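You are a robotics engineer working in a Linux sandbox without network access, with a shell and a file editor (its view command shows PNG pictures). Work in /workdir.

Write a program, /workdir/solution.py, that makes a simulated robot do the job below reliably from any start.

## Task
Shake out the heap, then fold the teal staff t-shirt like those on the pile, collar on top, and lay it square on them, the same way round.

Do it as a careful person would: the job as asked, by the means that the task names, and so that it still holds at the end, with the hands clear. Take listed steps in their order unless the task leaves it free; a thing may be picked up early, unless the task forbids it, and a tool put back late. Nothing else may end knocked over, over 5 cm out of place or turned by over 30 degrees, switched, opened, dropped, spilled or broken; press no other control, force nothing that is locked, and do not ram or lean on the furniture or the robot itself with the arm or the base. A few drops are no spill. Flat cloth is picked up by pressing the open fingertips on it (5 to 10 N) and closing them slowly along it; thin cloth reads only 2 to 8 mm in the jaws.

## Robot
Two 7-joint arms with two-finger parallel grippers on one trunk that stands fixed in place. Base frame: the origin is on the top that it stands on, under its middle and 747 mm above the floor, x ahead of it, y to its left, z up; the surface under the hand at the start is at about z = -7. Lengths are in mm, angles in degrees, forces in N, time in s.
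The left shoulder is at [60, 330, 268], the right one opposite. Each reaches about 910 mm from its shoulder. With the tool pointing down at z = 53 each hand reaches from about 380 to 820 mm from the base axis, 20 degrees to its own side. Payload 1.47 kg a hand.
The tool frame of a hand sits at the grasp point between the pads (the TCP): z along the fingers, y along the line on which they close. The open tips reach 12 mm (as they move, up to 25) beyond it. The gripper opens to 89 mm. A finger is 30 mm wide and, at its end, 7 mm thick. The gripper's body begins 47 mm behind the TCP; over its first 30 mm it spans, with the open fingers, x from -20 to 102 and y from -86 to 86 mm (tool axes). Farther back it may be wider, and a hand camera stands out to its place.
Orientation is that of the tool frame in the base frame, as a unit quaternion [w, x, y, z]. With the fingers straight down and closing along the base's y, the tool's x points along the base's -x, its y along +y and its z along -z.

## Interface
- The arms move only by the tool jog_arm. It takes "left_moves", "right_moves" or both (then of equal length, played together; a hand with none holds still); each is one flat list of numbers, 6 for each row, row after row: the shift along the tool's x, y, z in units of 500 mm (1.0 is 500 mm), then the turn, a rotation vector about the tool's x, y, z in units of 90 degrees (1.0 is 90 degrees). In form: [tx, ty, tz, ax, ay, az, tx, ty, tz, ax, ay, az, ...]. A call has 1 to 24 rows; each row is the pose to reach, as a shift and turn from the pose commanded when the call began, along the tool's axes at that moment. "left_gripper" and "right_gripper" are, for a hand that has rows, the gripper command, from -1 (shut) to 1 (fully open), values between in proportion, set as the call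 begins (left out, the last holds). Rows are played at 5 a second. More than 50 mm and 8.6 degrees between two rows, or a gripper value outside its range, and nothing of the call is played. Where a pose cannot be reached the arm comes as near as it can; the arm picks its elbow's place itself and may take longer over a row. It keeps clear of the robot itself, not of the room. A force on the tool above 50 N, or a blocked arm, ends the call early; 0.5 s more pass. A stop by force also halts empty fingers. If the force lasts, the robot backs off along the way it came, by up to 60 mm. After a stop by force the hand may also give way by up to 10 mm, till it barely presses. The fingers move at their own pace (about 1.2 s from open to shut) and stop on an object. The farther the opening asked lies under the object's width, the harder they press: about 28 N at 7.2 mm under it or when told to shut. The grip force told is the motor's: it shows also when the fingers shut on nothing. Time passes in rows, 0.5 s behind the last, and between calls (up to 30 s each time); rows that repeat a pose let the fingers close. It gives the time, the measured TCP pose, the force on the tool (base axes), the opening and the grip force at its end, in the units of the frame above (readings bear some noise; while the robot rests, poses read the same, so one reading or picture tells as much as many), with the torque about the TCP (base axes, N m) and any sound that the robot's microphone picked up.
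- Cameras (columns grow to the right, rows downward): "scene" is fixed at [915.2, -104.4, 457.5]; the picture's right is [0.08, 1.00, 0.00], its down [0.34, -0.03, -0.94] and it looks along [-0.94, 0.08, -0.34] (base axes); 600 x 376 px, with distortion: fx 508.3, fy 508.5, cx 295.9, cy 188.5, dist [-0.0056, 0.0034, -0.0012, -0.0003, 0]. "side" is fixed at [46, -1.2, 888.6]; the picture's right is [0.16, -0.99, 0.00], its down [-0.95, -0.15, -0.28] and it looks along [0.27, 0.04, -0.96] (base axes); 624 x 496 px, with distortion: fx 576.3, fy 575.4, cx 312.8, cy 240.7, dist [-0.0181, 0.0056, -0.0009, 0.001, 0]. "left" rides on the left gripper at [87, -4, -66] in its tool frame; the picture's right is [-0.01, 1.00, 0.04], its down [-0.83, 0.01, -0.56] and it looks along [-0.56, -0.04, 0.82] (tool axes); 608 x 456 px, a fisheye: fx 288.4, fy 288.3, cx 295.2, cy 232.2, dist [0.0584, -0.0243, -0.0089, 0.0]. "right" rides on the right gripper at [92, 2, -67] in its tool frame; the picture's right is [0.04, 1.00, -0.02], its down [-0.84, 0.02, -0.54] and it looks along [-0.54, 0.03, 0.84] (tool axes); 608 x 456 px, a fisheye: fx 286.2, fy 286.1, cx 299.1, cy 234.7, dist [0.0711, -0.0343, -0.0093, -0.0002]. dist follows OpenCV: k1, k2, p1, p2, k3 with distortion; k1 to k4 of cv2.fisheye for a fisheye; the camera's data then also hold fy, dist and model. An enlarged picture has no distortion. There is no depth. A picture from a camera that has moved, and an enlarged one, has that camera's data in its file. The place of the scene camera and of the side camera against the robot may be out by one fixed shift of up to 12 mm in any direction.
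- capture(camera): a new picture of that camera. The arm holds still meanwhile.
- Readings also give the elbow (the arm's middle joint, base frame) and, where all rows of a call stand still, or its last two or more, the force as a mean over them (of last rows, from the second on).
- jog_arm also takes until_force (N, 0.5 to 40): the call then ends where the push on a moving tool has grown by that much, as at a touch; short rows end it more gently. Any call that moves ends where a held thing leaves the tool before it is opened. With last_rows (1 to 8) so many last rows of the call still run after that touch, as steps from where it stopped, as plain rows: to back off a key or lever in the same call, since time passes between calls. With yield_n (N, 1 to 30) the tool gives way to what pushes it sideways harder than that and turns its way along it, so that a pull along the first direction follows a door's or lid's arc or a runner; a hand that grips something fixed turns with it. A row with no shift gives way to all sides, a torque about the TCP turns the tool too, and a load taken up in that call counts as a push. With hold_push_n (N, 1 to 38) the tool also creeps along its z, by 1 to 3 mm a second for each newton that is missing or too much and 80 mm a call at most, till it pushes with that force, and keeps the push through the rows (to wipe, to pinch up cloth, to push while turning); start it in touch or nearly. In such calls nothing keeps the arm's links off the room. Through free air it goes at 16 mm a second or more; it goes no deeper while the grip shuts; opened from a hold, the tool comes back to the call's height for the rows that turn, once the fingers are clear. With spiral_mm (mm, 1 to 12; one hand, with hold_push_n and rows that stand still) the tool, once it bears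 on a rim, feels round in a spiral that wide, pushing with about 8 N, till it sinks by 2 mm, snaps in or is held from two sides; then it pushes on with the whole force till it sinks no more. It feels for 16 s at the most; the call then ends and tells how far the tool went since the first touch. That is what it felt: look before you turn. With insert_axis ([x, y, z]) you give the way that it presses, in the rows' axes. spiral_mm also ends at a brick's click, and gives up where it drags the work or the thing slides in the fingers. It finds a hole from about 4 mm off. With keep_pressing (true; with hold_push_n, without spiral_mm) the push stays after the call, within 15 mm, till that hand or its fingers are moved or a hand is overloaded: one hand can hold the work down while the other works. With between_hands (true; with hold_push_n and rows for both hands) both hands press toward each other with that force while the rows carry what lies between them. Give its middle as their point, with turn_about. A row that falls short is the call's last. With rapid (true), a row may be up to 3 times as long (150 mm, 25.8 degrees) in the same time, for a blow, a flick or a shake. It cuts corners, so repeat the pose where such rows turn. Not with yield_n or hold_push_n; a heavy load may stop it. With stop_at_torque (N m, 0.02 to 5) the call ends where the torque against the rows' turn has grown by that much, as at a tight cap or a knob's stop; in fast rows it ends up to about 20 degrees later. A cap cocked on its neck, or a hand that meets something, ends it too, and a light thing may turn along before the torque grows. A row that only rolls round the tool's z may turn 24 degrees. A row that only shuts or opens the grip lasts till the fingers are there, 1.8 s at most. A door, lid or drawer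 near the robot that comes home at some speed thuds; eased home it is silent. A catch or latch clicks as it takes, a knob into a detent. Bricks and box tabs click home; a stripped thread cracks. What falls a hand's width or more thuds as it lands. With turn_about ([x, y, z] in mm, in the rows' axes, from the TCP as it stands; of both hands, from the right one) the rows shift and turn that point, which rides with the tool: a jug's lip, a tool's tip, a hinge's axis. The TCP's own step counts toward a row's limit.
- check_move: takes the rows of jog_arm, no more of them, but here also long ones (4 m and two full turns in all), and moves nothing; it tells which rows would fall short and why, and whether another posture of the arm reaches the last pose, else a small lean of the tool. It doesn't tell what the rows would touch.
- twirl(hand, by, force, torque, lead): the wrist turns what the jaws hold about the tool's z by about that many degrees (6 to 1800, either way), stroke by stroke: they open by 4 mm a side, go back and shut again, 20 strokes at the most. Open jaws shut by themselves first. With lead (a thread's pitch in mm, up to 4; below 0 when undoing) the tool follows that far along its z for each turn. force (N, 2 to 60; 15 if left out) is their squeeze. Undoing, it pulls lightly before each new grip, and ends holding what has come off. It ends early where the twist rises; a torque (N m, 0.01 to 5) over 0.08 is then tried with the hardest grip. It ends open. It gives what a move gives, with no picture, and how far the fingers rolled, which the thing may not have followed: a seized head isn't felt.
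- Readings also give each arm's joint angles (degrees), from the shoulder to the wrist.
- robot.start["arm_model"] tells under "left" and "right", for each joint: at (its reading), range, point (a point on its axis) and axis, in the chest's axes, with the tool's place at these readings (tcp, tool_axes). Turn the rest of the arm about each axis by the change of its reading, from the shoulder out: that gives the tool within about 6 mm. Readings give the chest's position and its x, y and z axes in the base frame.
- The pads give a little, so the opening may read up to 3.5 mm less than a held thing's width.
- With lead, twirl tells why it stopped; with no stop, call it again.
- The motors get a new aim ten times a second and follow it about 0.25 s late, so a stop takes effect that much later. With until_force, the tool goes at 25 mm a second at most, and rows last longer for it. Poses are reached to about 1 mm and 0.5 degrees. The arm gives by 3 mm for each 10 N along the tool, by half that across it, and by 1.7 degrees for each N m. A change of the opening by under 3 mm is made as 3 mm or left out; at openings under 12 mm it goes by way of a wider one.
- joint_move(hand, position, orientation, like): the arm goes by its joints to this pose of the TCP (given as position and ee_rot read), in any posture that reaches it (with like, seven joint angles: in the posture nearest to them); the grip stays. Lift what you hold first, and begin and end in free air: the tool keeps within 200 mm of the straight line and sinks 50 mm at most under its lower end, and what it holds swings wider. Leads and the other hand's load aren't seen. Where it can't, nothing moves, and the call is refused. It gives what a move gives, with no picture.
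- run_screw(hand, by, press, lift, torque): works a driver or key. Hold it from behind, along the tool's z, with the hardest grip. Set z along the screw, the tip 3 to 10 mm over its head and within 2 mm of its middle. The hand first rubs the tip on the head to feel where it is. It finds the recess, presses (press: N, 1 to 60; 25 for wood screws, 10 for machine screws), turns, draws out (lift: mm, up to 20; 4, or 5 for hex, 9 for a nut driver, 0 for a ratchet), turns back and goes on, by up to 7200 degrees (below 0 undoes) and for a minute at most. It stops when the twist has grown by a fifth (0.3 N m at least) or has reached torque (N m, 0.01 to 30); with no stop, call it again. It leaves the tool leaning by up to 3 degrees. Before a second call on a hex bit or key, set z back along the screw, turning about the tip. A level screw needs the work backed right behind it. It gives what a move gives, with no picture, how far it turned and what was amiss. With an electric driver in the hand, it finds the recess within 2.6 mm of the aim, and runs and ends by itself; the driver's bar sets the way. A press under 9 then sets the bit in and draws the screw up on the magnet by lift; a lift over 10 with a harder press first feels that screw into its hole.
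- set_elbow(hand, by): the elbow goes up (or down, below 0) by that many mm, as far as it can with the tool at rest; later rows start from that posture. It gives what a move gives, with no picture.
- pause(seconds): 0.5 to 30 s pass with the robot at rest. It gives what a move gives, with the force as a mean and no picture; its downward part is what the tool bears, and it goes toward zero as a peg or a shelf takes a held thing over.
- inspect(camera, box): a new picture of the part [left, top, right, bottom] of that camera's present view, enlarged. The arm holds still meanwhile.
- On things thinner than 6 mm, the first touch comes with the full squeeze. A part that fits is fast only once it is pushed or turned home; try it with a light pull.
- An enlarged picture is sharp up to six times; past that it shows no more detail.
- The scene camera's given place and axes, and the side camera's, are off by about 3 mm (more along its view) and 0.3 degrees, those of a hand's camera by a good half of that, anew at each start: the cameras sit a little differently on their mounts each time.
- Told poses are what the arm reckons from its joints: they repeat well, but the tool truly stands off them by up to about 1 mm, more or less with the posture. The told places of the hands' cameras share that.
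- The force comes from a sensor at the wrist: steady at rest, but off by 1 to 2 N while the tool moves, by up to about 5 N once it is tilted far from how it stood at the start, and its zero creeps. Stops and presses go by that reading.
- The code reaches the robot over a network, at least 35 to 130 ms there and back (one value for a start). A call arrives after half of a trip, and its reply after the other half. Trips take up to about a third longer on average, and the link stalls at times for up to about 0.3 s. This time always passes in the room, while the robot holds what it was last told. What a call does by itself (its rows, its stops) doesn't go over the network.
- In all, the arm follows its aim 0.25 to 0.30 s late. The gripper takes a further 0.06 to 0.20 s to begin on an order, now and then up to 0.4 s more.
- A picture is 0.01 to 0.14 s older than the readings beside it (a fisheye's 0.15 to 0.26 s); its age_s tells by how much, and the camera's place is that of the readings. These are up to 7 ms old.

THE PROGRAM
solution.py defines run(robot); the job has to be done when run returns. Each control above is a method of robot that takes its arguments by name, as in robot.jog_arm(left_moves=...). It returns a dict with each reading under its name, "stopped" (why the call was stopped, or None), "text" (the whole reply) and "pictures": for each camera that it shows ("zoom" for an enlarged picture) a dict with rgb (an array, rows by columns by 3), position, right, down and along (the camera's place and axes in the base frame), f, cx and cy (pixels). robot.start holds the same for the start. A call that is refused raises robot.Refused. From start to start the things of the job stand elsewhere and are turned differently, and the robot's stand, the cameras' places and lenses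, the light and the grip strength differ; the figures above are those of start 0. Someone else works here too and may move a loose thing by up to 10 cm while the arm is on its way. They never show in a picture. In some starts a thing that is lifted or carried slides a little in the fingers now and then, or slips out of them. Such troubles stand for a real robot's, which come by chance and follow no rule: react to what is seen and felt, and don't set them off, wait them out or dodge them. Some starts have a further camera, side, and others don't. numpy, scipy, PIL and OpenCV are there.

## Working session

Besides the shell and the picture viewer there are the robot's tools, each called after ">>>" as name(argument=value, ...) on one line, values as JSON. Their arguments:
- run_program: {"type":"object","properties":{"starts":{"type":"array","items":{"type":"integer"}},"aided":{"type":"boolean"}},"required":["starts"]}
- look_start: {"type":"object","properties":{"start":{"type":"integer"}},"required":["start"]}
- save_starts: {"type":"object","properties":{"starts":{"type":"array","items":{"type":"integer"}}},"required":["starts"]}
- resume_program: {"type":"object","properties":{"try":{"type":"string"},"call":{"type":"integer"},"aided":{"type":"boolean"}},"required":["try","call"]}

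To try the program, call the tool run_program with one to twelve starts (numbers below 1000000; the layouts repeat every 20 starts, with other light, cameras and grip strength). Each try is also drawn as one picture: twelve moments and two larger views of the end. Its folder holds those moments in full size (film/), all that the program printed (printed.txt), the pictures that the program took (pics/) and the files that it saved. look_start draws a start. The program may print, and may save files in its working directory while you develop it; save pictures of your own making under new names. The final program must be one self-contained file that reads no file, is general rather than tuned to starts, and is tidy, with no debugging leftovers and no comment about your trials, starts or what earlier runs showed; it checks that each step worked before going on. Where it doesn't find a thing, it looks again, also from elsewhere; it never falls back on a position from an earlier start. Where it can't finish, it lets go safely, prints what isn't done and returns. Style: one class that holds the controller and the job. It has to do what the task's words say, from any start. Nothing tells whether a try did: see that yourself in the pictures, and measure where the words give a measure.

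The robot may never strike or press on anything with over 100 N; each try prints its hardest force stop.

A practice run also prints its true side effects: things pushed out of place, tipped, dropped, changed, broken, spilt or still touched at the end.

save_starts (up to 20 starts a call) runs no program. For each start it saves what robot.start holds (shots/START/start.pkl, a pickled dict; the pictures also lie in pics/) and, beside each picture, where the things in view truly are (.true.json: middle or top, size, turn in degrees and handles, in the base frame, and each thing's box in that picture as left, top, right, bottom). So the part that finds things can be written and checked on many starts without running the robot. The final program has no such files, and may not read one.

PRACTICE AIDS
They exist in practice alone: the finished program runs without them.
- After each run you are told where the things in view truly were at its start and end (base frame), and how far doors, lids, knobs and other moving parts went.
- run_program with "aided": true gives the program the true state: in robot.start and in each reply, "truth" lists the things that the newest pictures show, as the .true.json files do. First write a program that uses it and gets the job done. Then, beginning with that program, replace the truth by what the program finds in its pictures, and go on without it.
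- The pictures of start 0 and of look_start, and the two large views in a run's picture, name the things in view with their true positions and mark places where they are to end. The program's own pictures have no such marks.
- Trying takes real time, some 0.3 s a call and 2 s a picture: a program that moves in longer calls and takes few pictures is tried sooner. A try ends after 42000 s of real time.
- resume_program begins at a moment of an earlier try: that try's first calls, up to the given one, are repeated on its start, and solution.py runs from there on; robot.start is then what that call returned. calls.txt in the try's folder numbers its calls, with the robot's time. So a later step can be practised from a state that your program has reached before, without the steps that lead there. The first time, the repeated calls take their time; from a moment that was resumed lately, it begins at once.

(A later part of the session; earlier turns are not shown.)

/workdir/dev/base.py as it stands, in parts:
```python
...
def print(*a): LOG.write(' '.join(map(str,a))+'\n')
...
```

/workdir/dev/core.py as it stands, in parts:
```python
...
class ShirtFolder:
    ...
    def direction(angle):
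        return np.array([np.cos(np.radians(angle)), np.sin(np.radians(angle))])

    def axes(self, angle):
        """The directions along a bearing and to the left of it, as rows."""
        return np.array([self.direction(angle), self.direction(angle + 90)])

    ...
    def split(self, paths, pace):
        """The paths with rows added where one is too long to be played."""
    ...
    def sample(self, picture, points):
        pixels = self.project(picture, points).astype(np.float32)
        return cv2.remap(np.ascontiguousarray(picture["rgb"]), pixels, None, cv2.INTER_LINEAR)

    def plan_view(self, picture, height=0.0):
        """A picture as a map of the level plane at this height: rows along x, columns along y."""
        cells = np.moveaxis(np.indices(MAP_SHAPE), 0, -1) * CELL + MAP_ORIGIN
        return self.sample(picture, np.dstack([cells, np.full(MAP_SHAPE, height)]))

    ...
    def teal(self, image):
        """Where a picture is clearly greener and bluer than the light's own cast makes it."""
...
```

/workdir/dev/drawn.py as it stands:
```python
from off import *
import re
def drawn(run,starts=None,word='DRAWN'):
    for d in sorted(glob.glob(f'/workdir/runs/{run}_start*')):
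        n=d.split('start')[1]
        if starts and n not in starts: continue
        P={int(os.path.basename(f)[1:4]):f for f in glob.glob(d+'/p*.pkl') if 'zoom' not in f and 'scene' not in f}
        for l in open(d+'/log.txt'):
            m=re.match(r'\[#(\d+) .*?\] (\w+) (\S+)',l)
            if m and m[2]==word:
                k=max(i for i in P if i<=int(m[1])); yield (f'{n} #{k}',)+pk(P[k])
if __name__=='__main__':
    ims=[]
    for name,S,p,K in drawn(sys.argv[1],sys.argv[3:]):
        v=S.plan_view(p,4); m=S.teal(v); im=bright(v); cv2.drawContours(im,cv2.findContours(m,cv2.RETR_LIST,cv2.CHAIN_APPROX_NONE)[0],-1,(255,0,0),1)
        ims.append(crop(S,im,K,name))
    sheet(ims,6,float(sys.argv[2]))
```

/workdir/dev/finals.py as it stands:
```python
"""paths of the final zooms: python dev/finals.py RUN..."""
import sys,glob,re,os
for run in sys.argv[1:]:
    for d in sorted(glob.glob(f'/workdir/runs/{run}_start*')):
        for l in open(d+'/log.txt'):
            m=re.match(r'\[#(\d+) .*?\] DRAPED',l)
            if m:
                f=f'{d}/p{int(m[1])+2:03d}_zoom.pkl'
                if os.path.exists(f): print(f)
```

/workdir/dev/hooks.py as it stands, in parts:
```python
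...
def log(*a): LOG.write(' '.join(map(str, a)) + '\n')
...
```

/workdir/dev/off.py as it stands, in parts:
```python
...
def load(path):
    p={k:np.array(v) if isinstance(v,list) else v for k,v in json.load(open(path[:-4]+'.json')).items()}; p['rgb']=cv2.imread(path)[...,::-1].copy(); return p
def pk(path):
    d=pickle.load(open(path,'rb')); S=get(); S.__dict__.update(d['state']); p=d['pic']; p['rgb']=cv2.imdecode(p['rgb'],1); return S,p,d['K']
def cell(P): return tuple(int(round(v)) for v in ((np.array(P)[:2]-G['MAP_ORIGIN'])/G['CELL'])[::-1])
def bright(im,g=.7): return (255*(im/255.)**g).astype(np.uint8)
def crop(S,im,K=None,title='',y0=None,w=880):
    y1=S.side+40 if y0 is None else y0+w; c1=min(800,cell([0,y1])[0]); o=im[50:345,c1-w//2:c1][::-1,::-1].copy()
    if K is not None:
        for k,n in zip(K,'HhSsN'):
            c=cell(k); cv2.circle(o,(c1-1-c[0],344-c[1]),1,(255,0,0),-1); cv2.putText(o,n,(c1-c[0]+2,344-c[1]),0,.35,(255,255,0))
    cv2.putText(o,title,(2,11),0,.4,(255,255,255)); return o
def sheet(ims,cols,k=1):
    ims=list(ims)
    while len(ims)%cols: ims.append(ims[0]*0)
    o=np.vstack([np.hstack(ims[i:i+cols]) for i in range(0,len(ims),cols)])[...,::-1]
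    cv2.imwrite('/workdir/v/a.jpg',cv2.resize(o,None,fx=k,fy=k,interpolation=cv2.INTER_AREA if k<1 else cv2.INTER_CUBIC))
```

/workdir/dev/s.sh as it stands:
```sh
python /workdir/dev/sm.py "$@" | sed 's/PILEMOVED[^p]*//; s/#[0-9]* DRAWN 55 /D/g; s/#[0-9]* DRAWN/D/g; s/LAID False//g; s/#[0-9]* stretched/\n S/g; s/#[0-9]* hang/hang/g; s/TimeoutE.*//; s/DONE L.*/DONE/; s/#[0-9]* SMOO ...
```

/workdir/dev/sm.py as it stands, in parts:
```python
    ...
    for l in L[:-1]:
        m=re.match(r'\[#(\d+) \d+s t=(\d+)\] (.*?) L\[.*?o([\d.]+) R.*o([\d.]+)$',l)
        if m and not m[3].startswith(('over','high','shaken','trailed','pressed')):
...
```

View /workdir/v/a.jpg

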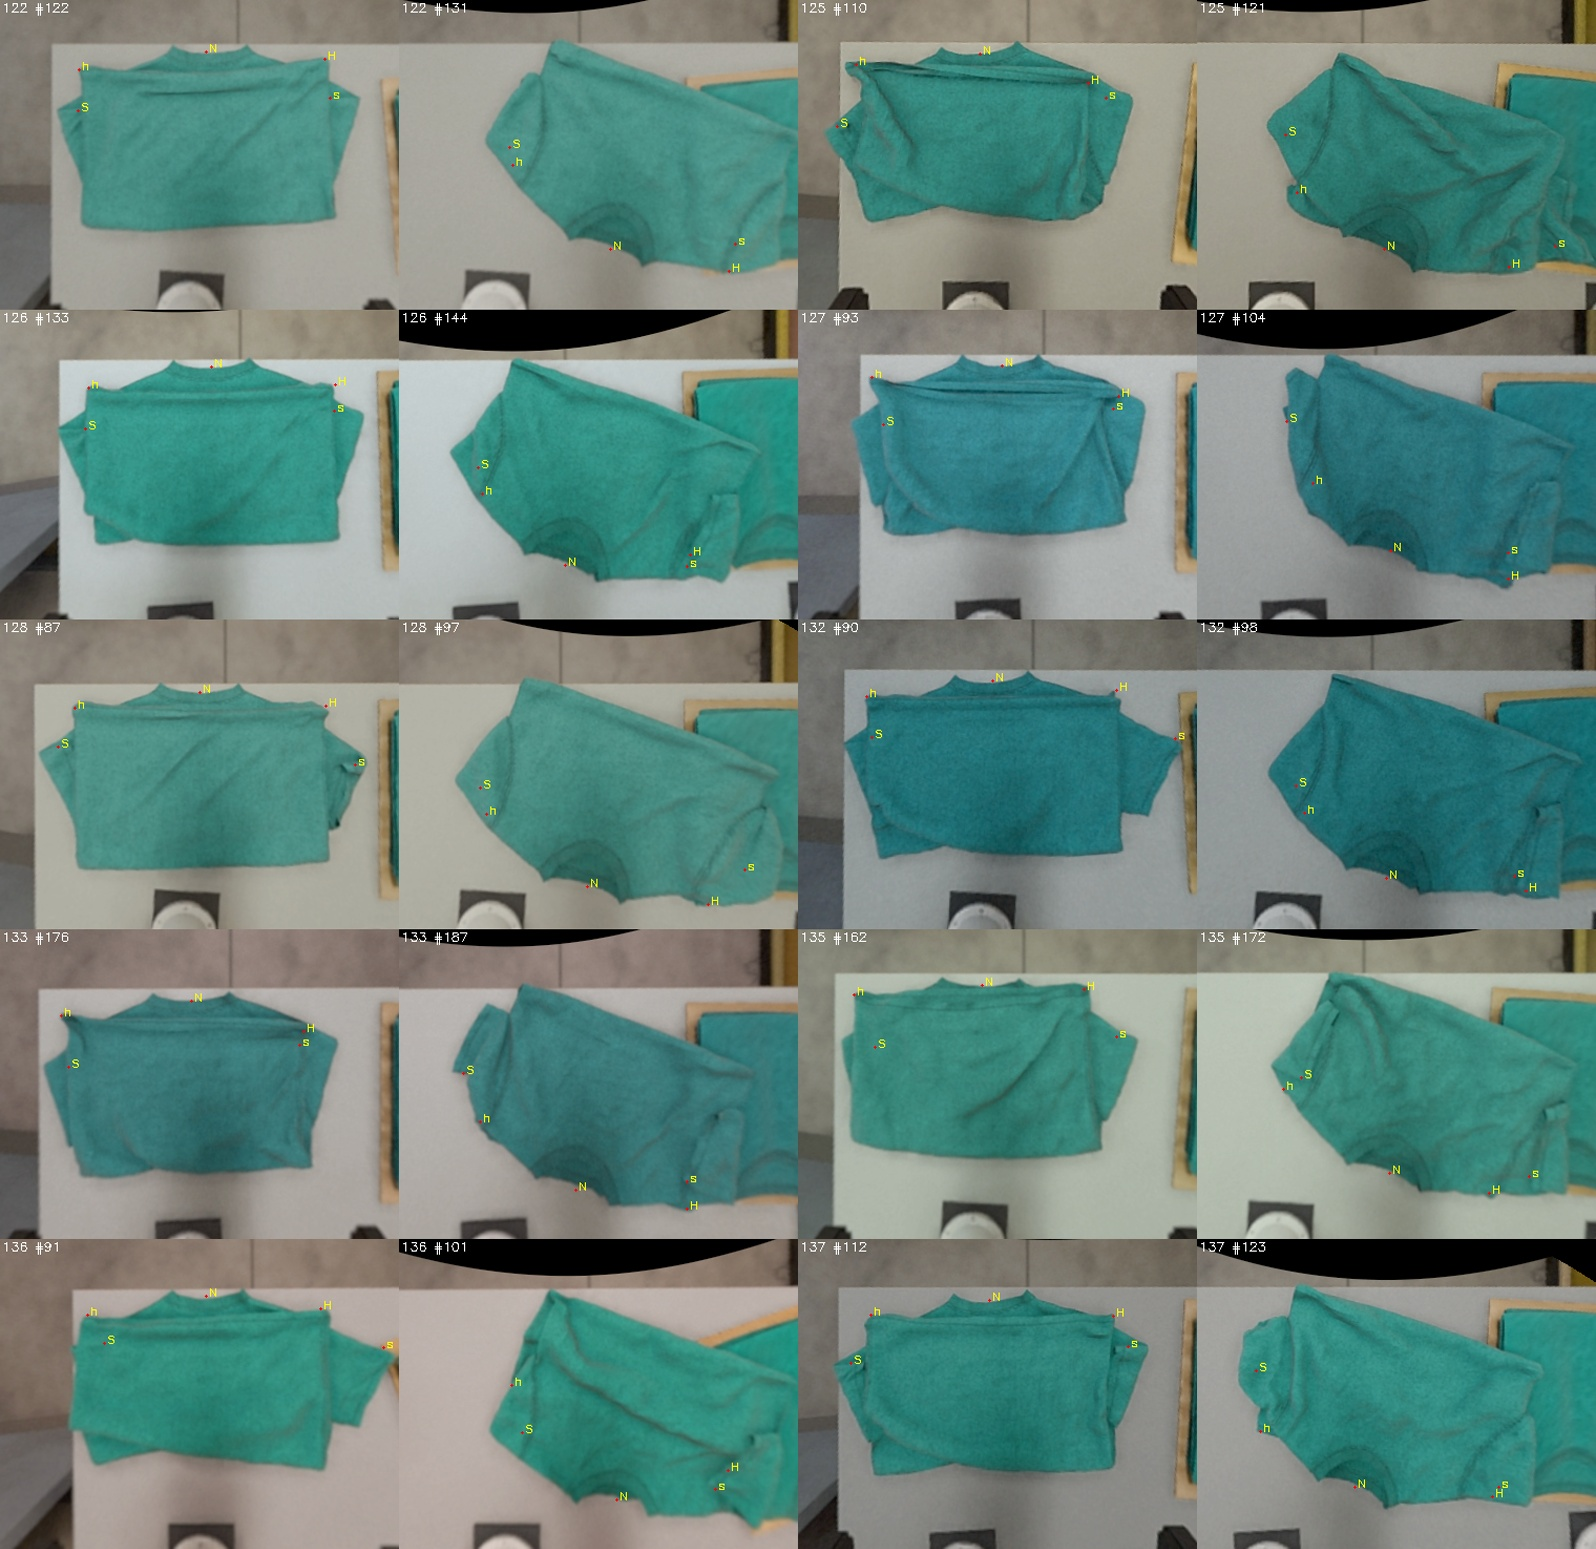

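```bash
cd /workdir && cat > /tmp/t7.py <<'EOF'
import sys; sys.path.insert(0,'/workdir/dev')
from drawn import *
ims=[]
def enh(v):
    g=v[...,1].astype(np.float32); m=np.median(g[S.teal(v)>0]); return np.repeat(np.clip(150+(g/m-1)*330,0,255).astype(np.uint8)[...,None],3,2)
for n in ('136','126','125'):
  for w in ('COLLAR','HALVED'):
    name,S,p,K=list(drawn('020',[n],w))[-1]
    ims.append(crop(S,enh(S.plan_view(p,8)),K,name,y0=S.inner-40,w=760))
sheet(ims[::2]+ims[1::2],3,1.65)
EOF
python /tmp/t7.py; ls runs/020_start136/film; grep -n 't=1[4-9]' runs/020_start136/log.txt | cut -c1-190
```

```text
00_0s.png
01_20s.png
02_42s.png
03_66s.png
04_89s.png
05_109s.png
06_141s.png
07_170s.png
08_207s.png
09_247s.png
10_291s.png
11_343s.png
1:[#8 22s t=17] PILEMOVED [-0.  0.] 0.4 L[450,285,489] F[-0.1,-0.1,-0.8] o88.8 R[449,-218,490] F[-0.2,0.1,0.4] o88.8
16:[#71 2960s t=141] LAID True L[451,284,489] F[0.0,0.0,0.2] o88.8 R[244,-68,110] F[0.0,0.0,0.1] o4.8
17:[#76 3199s t=156] pinched L[384,472,26] F[-1.5,-0.7,7.2] o4.8 R[509,70,26] F[-1.7,-0.8,6.7] o3.6
18:[#79 3391s t=164] stretched 451 L[495,465,712] F[-0.1,-1.0,-0.2] o4.8 R[494,13,711] F[0.3,1.6,0.5] o3.6
19:[#86 3618s t=174] DRAWN 2 z445 [-4. -9.] L[246,491,446] F[-0.0,-1.2,-0.3] o4.4 R[244,39,444] F[0.0,1.1,0.0] o3.6
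21:[#86 3618s t=174] COLLAR [585. 321.] true [584. 314.] False L[246,491,446] F[-0.0,-1.2,-0.3] o4.4 R[244,39,444] F[0.0,1.1,0.0] o3.6
25:[#87 3625s t=174] CLOTH 643 L[246,491,446] F[-0.0,-1.2,-0.3] o4.4 R[244,39,444] F[0.0,1.1,0.0] o3.6
26:[#94 4294s t=196] pinched L[318,544,30] F[1.5,0.2,7.0] o4.8 R[261,130,28] F[-0.7,0.6,6.8] o3.6
28:[#94 4294s t=196] HALVED [306. 494.] L[318,544,30] F[1.5,0.2,7.0] o4.8 R[261,130,28] F[-0.7,0.6,6.8] o3.6
```

View /workdir/v/a.jpg

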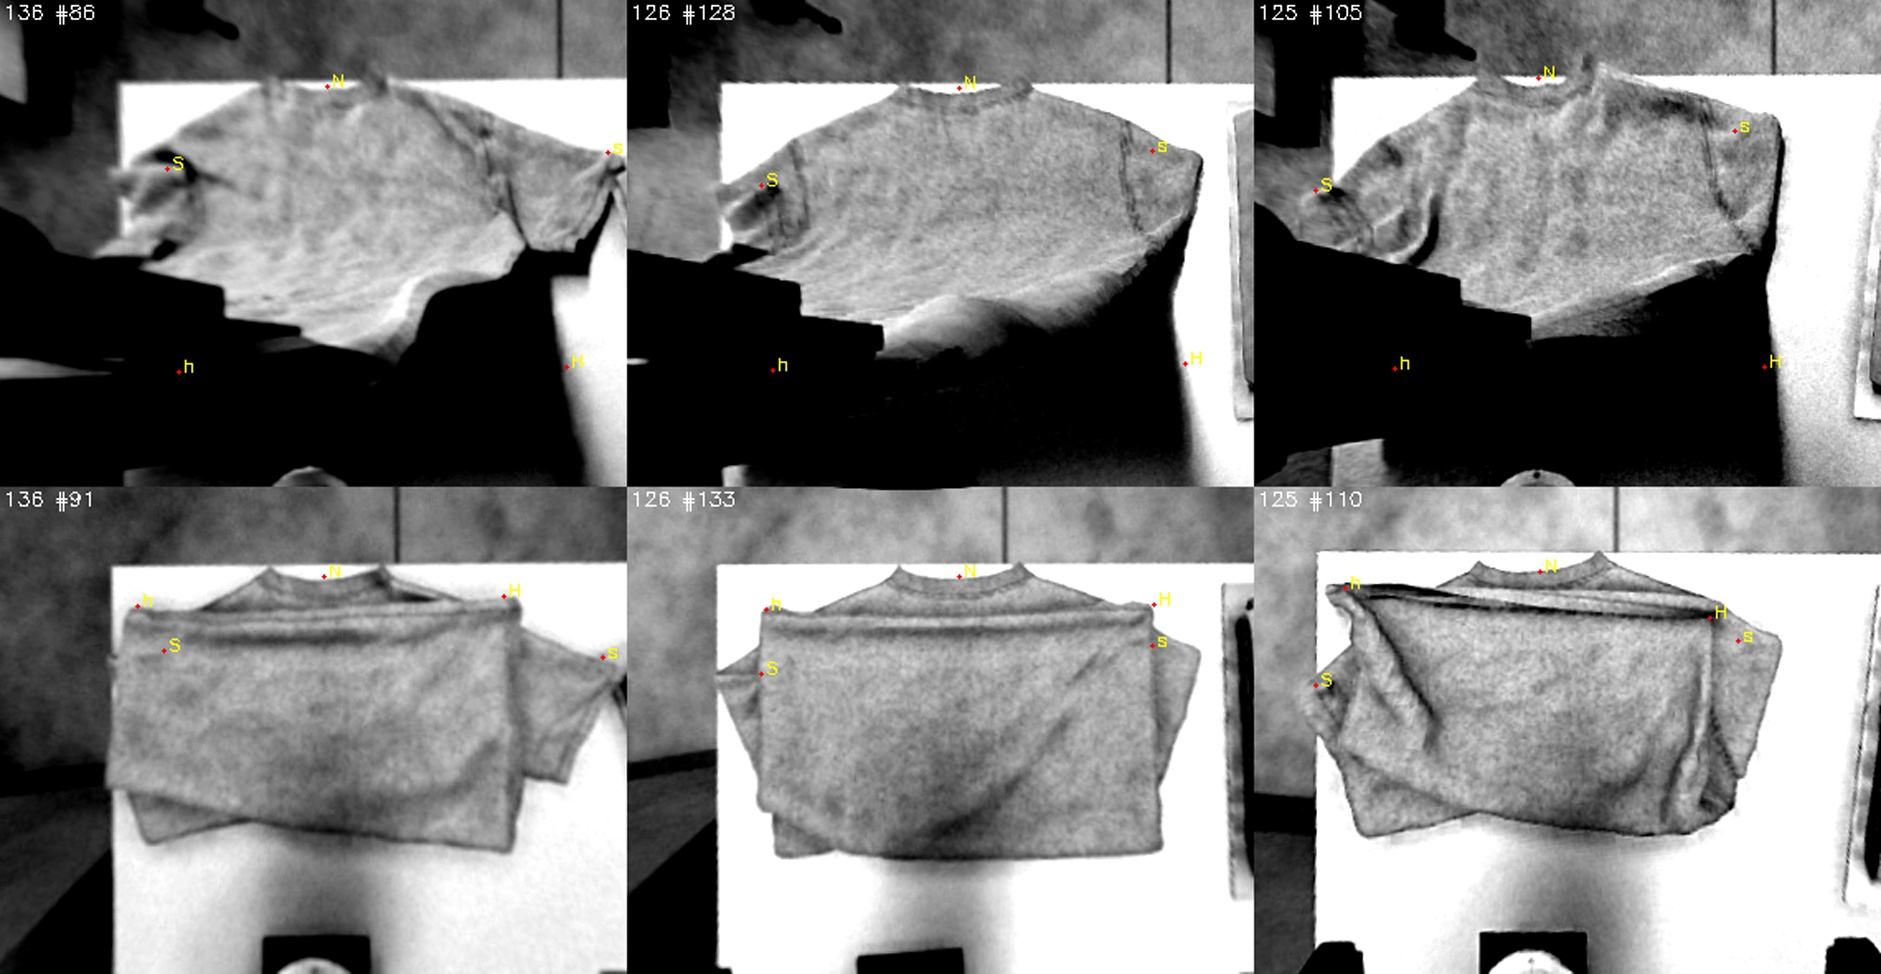

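```bash
cd /workdir && cat dev/lays.py; W=LAID,COLLAR C=6 python dev/lays.py 020 0.72 134 139
```

```text
"""plan views of all lays/collar views: python dev/lays.py run scale starts"""
from off import *
import re
rows=[]
for n in sys.argv[3:]:
    d=f'/workdir/runs/{sys.argv[1]}_start{n}'; ims=[]; sp=0
    P={int(os.path.basename(f)[1:4]):f for f in glob.glob(d+'/p*.pkl') if 'zoom' not in f and 'scene' not in f}
    for l in open(d+'/log.txt'):
        m=re.match(r'\[#(\d+) .*?\] (\w+) (\S+)',l)
        if not m: continue
        if m[2]=='stretched': sp=m[3]
        if m[2] in os.environ.get('W','LAID').split(','):
            k=max(i for i in P if i<=int(m[1])) if m[2]!='SWAP' else min(i for i in P if i>int(m[1])); S,p,K=pk(P[k])
            ims.append(crop(S,bright(S.plan_view(p,5)),K,f'{n} #{k} {m[2]} {sp}'))
    rows.append(ims)
c=int(os.environ.get('C',0))
if c: sheet(sum(rows,[]),c,float(sys.argv[2]))
else:
    c=max(map(len,rows)); z=sum(rows,[])[0]*0; sheet(sum([r+[z]*(c-len(r)) for r in rows],[]),c,float(sys.argv[2]))
```

View /workdir/v/a.jpg

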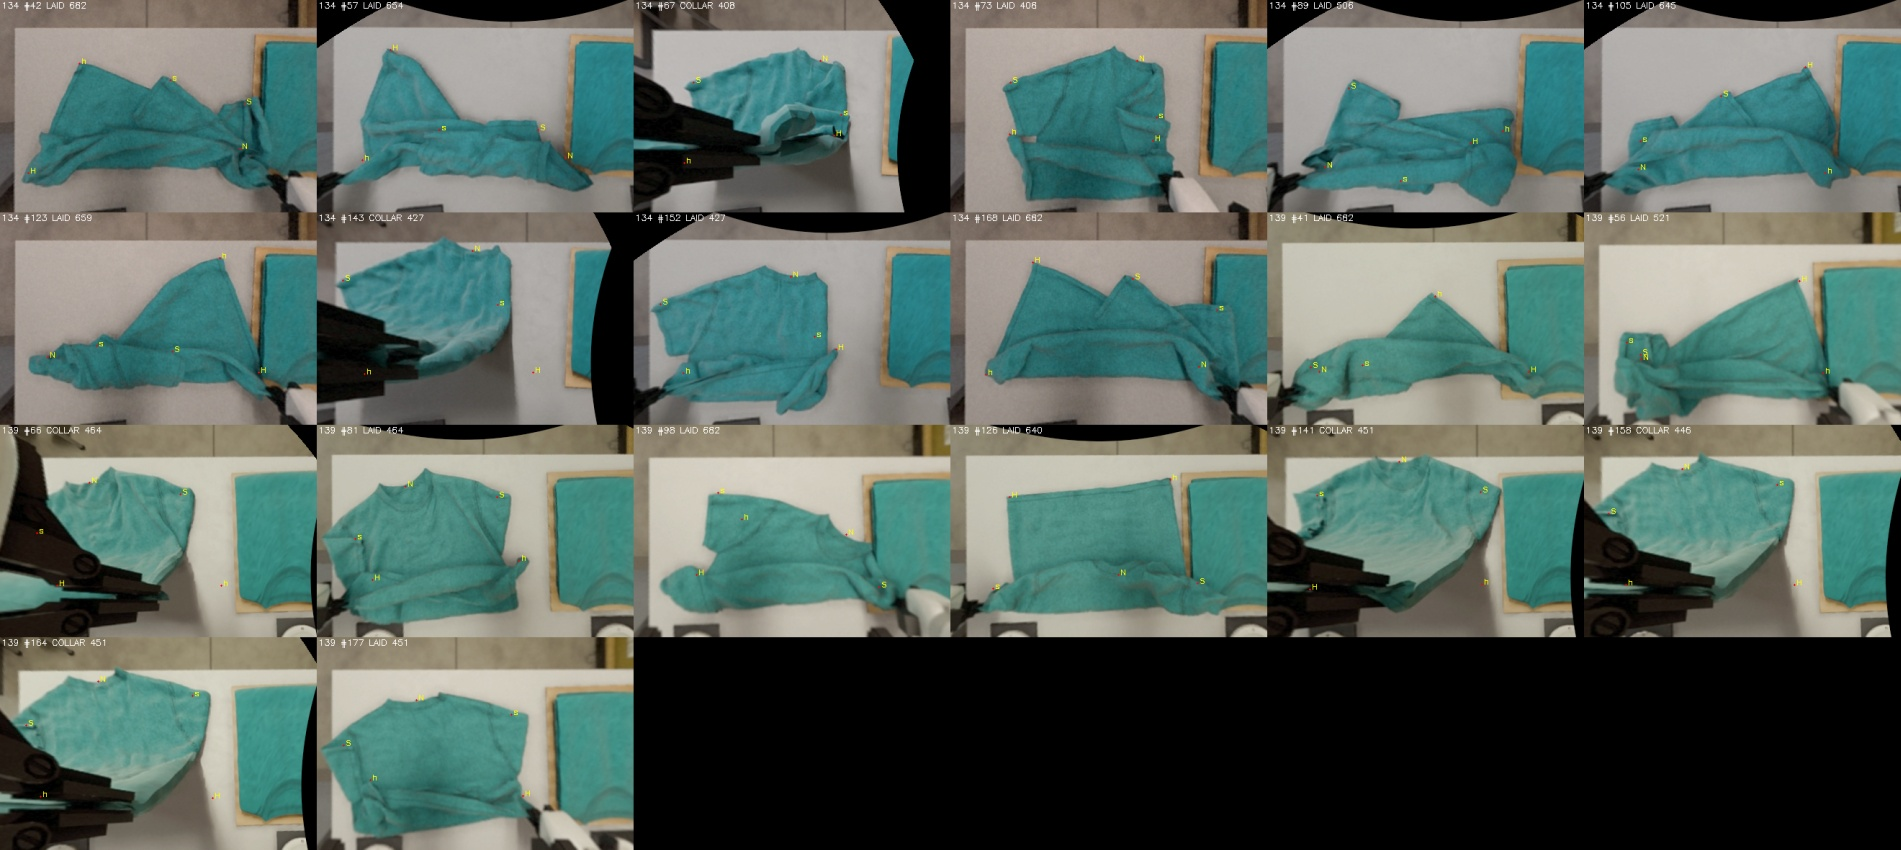

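```bash
cd /workdir; grep -c infeasible runs/020*/log.txt; cat > /tmp/t8.py <<'EOF'
import sys; sys.path.insert(0,'/workdir/dev')
from drawn import *
ims=[]
for d in sorted(glob.glob('/workdir/runs/018_start*')+glob.glob('/workdir/runs/020_start*')):
    L=open(d+'/log.txt').read().split('\n')
    P={int(os.path.basename(f)[1:4]):f for f in glob.glob(d+'/p*.pkl') if 'zoom' not in f and 'scene' not in f}
    for i,l in enumerate(L):
        m=re.match(r'\[#(\d+) .*?\] SWAP',l)
        if m:
            k=min(j for j in P if j>int(m[1])); S,p,K=pk(P[k]); im=bright(S.plan_view(p,5))
            l2=next(x for x in L[i:] if 'pinched' in x); pos=[np.array(eval(x)) for x in re.findall(r' [LR](\[.*?\])',l2)]; o=re.findall(r' o([\d.]+)',l2)
            for q,h in zip(pos,(15,-15)): cv2.line(im,cell(q[:2]+23*S.direction(h+90)),cell(q[:2]-23*S.direction(h+90)),(255,0,255),1)
            ims.append(crop(S,im,K,d[-3:]+' '+','.join(o),y0=S.inner-60,w=700))
            print(d[-3:],o,K[:2].round().tolist(),[x[x.index(']'):] for x in L[i:] if 'stretched' in x][:1])
sheet(ims,5,1.08)
EOF
python /tmp/t8.py
```

```text
runs/020_start122/log.txt:0
runs/020_start125/log.txt:0
runs/020_start126/log.txt:0
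runs/020_start127/log.txt:0
runs/020_start128/log.txt:0
runs/020_start132/log.txt:0
runs/020_start133/log.txt:0
runs/020_start134/log.txt:1
runs/020_start135/log.txt:0
runs/020_start136/log.txt:0
runs/020_start137/log.txt:0
runs/020_start139/log.txt:0
107 ['4.5', '3.8'] [[582.0, 81.0, 1.0], [224.0, 10.0, 10.0]] ['] stretched 451 L[502,478,708] F[-0.4,-1.8,-0.2] o3.8 R[500,25,707] F[0.8,1.5,0.1] o3.5']
110 ['3.2', '5.1'] [[552.0, 87.0, 0.0], [233.0, 21.0, 17.0]] ['] stretched 450 L[506,456,708] F[0.1,-1.8,-0.9] o3.2 R[505,6,710] F[0.4,1.8,-0.8] o4.8']
113 ['5.3', '4.3'] [[540.0, 63.0, 5.0], [242.0, 16.0, 16.0]] ['] stretched 431 L[475,505,711] F[-0.4,-1.9,-0.2] o4.3 R[475,74,707] F[-0.5,0.6,-0.9] o4.3']
114 ['5.2', '4.8'] [[583.0, 40.0, 12.0], [208.0, -17.0, 10.0]] []
125 ['4.7', '4.0'] [[555.0, 35.0, 7.0], [208.0, 2.0, 16.0]] ['] stretched 431 L[509,478,710] F[0.2,-1.4,-1.1] o4.7 R[510,46,707] F[0.1,2.9,-2.1] o4.0']
127 ['4.3', '4.3'] [[559.0, 78.0, 1.0], [201.0, 21.0, 24.0]] ['] stretched 438 L[503,473,710] F[0.1,-1.6,-0.4] o4.3 R[503,35,709] F[0.4,1.6,-0.7] o3.6']
133 ['3.6', '5.3'] [[537.0, 81.0, 1.0], [213.0, 25.0, 20.0]] ['] stretched 447 L[478,515,710] F[0.1,-2.5,-0.7] o3.6 R[478,68,709] F[0.3,1.2,-0.7] o4.8']
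135 ['3.5', '4.1'] [[541.0, 34.0, 0.0], [198.0, -22.0, 15.0]] ['] stretched 441 L[507,485,710] F[-0.2,-2.9,-0.3] o3.2 R[507,43,709] F[1.2,1.5,-1.7] o4.1']
139 ['3.8', '7.7'] [[543.0, -47.0, 1.0], [205.0, -70.0, 31.0]] ['] stretched 446 L[498,354,708] F[0.5,-1.9,-0.3] o3.8 R[499,-93,709] F[-0.1,1.5,-0.9] o4.5']
```

View /workdir/v/a.jpg

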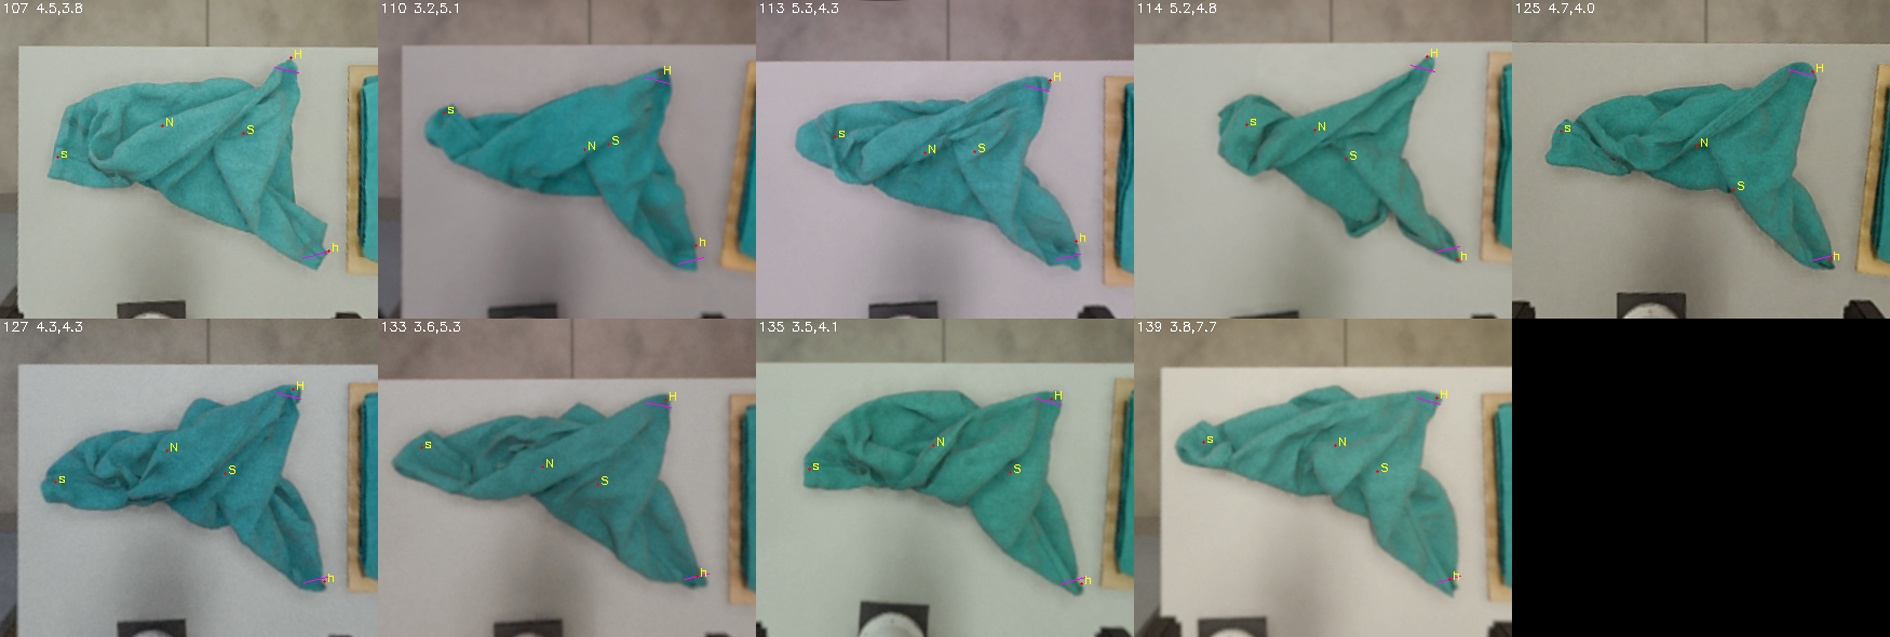

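```bash
cd /workdir && grep -A3 -E '#(73|152) ' runs/020_start134/log.txt | cut -c1-200; cat > /tmp/t9.py <<'EOF'
import sys; sys.path.insert(0,'/workdir/dev')
from drawn import *
# transitions: which key points the hands hold at each lay
for run in ('016','018','020'):
  for d in sorted(glob.glob(f'/workdir/runs/{run}_start*')):
    L=open(d+'/log.txt').read().split('\n'); out=[]; K=None; laid=False; sp=None
    P={int(os.path.basename(f)[1:4]):f for f in glob.glob(d+'/p*.pkl') if 'zoom' not in f and 'scene' not in f}
    for l in L:
        m=re.match(r'\[#(\d+) .*?\] (\w+) (\S+)',l)
        if not m: continue
        if m[2]=='stretched':
            ks=[j for j in P if j>int(m[1])]
            if not ks: continue
            D=pickle.load(open(P[min(ks)],'rb')); K=D['K']; pose=D['state']['pose']
            if K is None: continue
            w=[]
            for h in ('left','right'):
                ds=np.linalg.norm(K-pose[h][0],axis=1); w.append('HhSsN'[ds.argmin()]+str(round(ds.min())))
            out.append(f"{w[0]}-{w[1]}:{m[3]}")
        if m[2]=='LAID' and m[3]=='True': out.append('HEM')
        if m[2] in('SWAP','TROUBLE','HALVED'): out.append(m[2])
    print(run,d.split('start')[1],*out)
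EOF
python /tmp/t9.py
```

```text
[#73 4731s t=175] LAID False L[450,266,488] F[0.3,-0.6,-0.5] o88.4 R[245,70,110] F[0.4,-0.3,-0.1] o4.3
[#77 5075s t=186] pinched L[492,69,27] F[-0.4,-1.6,7.1] o5.9 R[245,70,110] F[0.3,-0.3,-0.2] o4.3
[#81 5540s t=200] stretched 506 L[511,410,711] F[-0.1,-2.8,0.1] o5.0 R[510,-97,711] F[0.3,2.2,-0.6] o4.0
[#85 5703s t=207] DRAWN 55 z331 [-120.  294.] L[301,466,331] F[-0.1,-3.2,0.1] o4.3 R[303,-43,329] F[0.3,2.6,-0.6] o4.0
--
[#152 8490s t=328] LAID False L[244,472,111] F[-0.4,-0.6,0.2] o3.3 R[440,50,450] F[0.1,-0.5,-0.4] o88.8
[#156 8635s t=336] pinched L[244,472,111] F[-0.4,-0.8,0.0] o3.3 R[497,129,25] F[-1.3,-1.4,7.4] o4.0
[#160 8872s t=351] stretched 682 L[511,497,710] F[-0.1,-1.3,-0.4] o3.3 R[511,-185,711] F[0.1,1.2,-0.5] o3.6
[#164 9004s t=359] DRAWN 55 z265 [-72. 171.] L[301,496,265] F[-0.1,-0.6,-0.1] o3.3 R[303,-76,265] F[-0.1,0.1,-1.1] o3.6
016 80 s30-h30:682 s32-S30:682 HEM H31-h26:473 SWAP TROUBLE h12-s22:682 S27-s23:681 HEM
016 81 S102-H36:682 S115-h57:581 s158-h53:674 N104-h43:676 N88-H153:600 h54-H153:462 h35-N89:669 s24-N75:471
016 82 H32-S26:682 H34-s119:582 S31-s92:605 HEM h25-H29:472 S41-H28:682 S40-s20:636 HEM h29-H30:463
016 83 H26-N27:681 H27-h25:435 SWAP h3-H25:435 HALVED
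016 86 s30-S62:667 s30-H27:538 S17-H25:682 S17-s28:682 HEM h37-H32:469 h44-N81:682 H14-N75:677
016 88 S32-H29:682 S32-s28:682 HEM h39-H42:463 h40-s98:682 S35-s102:682 HEM h39-H45:444 h32-s71:682
016 89 N40-H25:670 N33-s31:425 HEM h17-H11:428 HALVED TROUBLE N122-s32:458 N176-s31:326 N196-s21:338
016 92 N78-h26:634 S23-h24:538 S24-s25:657 HEM h30-H37:449 S35-H37:682 S35-s26:653 HEM TROUBLE S67-H35:682
016 94 s34-S27:663 s130-S29:571 s137-S61:506 H37-S62:621 H36-s26:494 S33-s27:682 HEM h128-H149:434 N73-H156:576
016 97 H29-S39:682 H29-s40:549 S28-s42:682 HEM h35-H30:475 S37-H33:682 S36-s29:648 HEM h27-H31:452 HALVED TROUBLE
016 98 S60-H36:682 S65-s34:584 HEM h34-H26:463 HALVED
016 99 S27-H40:683 S29-s37:682 HEM h29-H38:458 h28-s90:682 S35-s85:682 HEM h33-H37:455 s33-H37:514
018 100 N72-h28:682 N62-H23:650 h25-H25:453 HALVED
018 101 S42-H32:657 S43-s20:631 HEM h53-h490:462 TROUBLE h46-s21:682 S34-s24:682 HEM h33-H37:453 HALVED
018 103 H29-S27:614 H64-s34:570 S32-s36:682 HEM TROUBLE h33-s28:682 S31-s28:649 HEM h37-H63:433 HALVED TROUBLE
018 105 TROUBLE h40-s33:682 S33-s35:682 HEM TROUBLE h57-N63:682 N580-N60:682 H602-h129:682 s33-h128:679
018 107 S40-H49:634 S40-h28:544 s20-h29:682 s21-S29:682 HEM H49-h54:451 H47-h55:453 SWAP h30-H34:451 h32-H36:452
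018 108 TROUBLE s19-h51:682 s19-S36:682 HEM TROUBLE s31-S11:653 TROUBLE
018 109 S23-H32:682 S21-s33:675 HEM h47-H32:458 HALVED
018 110 H16-S31:682 s24-S34:682 HEM H40-h55:463 SWAP h20-H36:450 HALVED
018 113 S28-H121:609 s29-H127:569 s30-S32:682 HEM TROUBLE s46-h36:682 s48-S39:664 HEM H40-h48:447 SWAP h21-H28:431
018 114 H46-S37:682 H42-s36:546 S26-s36:682 HEM TROUBLE N56-H25:682 N68-h24:612 H28-h24:439 SWAP
018 116 N26-H34:682 N25-h115:628 H101-h93:457 H92-N92:682 h80-N100:635 H75-N105:670 H75-h89:449 N39-h85:682
018 119 N38-H64:595 N45-s63:441 h44-s72:682 S30-s54:675 HEM TROUBLE h35-N31:682 H37-N31:596 H38-S145:674
020 122 H16-S25:682 H18-s61:559 S31-s48:630 HEM h25-H34:451 HALVED TROUBLE S26-H32:682
020 125 s25-h49:682 s24-S19:682 HEM H18-h34:449 SWAP h18-H19:431 HALVED TROUBLE
020 126 s16-S39:680 s17-H35:553 S16-H35:682 S16-s27:682 HEM h27-H33:461 HALVED
020 127 s22-h43:632 s20-S26:494 HEM H25-h28:449 SWAP h29-H30:438 HALVED TROUBLE s9-h102:619
020 128 S26-H45:683 S27-s22:682 HEM h31-H38:450 HALVED TROUBLE h30-N69:639 S31-N70:459
020 132 S31-H31:682 S33-s25:682 HEM h33-H28:459 HALVED TROUBLE h15-N26:648 h13-s35:518
020 133 S24-H66:647 N164-h126:526 H197-h116:482 H199-h113:476 s57-h105:679 s60-S23:601 HEM H33-h26:443 SWAP h28-H22:447 HALVED
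020 134 H26-N73:682 h22-N72:654 h24-H161:408 N59-H125:506 N64-h56:645 N58-H31:659 h24-H30:427 h24-N69:682
020 135 S19-H61:662 S22-h53:562 s22-h59:682 s21-S21:682 HEM H29-h23:456 SWAP h13-H21:441 HALVED
020 136 S93-H16:682 S78-s30:585 HEM h34-H14:451 HALVED TROUBLE S35-H37:682
020 137 H33-N132:682 H33-N67:654 S23-N56:439 HEM h16-H37:435 HALVED TROUBLE H13-N29:682
020 139 S51-H30:682 N31-h33:521 H125-h34:464 H119-S29:682 s33-S31:640 HEM H26-h21:451 SWAP h10-H22:446 h11-H23:451
```

```bash
cd /workdir && cat > /tmp/t10.py <<'EOF'
import sys,subprocess; sys.path.insert(0,'/workdir/dev')
from drawn import *
ims=[]
for f in subprocess.getoutput('python dev/finals.py 020').split():
    if not any(k in f for k in ('t126','t132','t135','t137','t128','t133')): continue
    S,p,K=pk(f); P=S.pile; ax=S.axes(P['angle'])
    u,v=np.meshgrid(np.arange(-70,-215,-.5),np.arange(160,-160,-.5),indexing='ij'); X=P['middle']+np.dstack([u,v])@ax
    im=S.sample(p,np.dstack([X,u*0+50])); g=im[...,1].astype(np.float32); m=np.median(g[S.teal(im)>0])
    o=np.clip(im*(np.clip(150+(g/m-1)*400,5,255)/(g+1))[...,None],0,255).astype(np.uint8)
    for k,n in zip(K,'HhSsN'):
        q=(k[:2]-P['middle'])@ax.T; c=(int((160-q[1])*2),int((-70-q[0])*2)); cv2.circle(o,c,2,(255,0,0),-1); cv2.putText(o,n,c,0,.5,(255,255,0))
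    cv2.putText(o,f[14:27],(2,14),0,.5,(255,0,0)); ims.append(o)
sheet(ims,3,1)
EOF
python /tmp/t10.py
```

```text
(no output)
```

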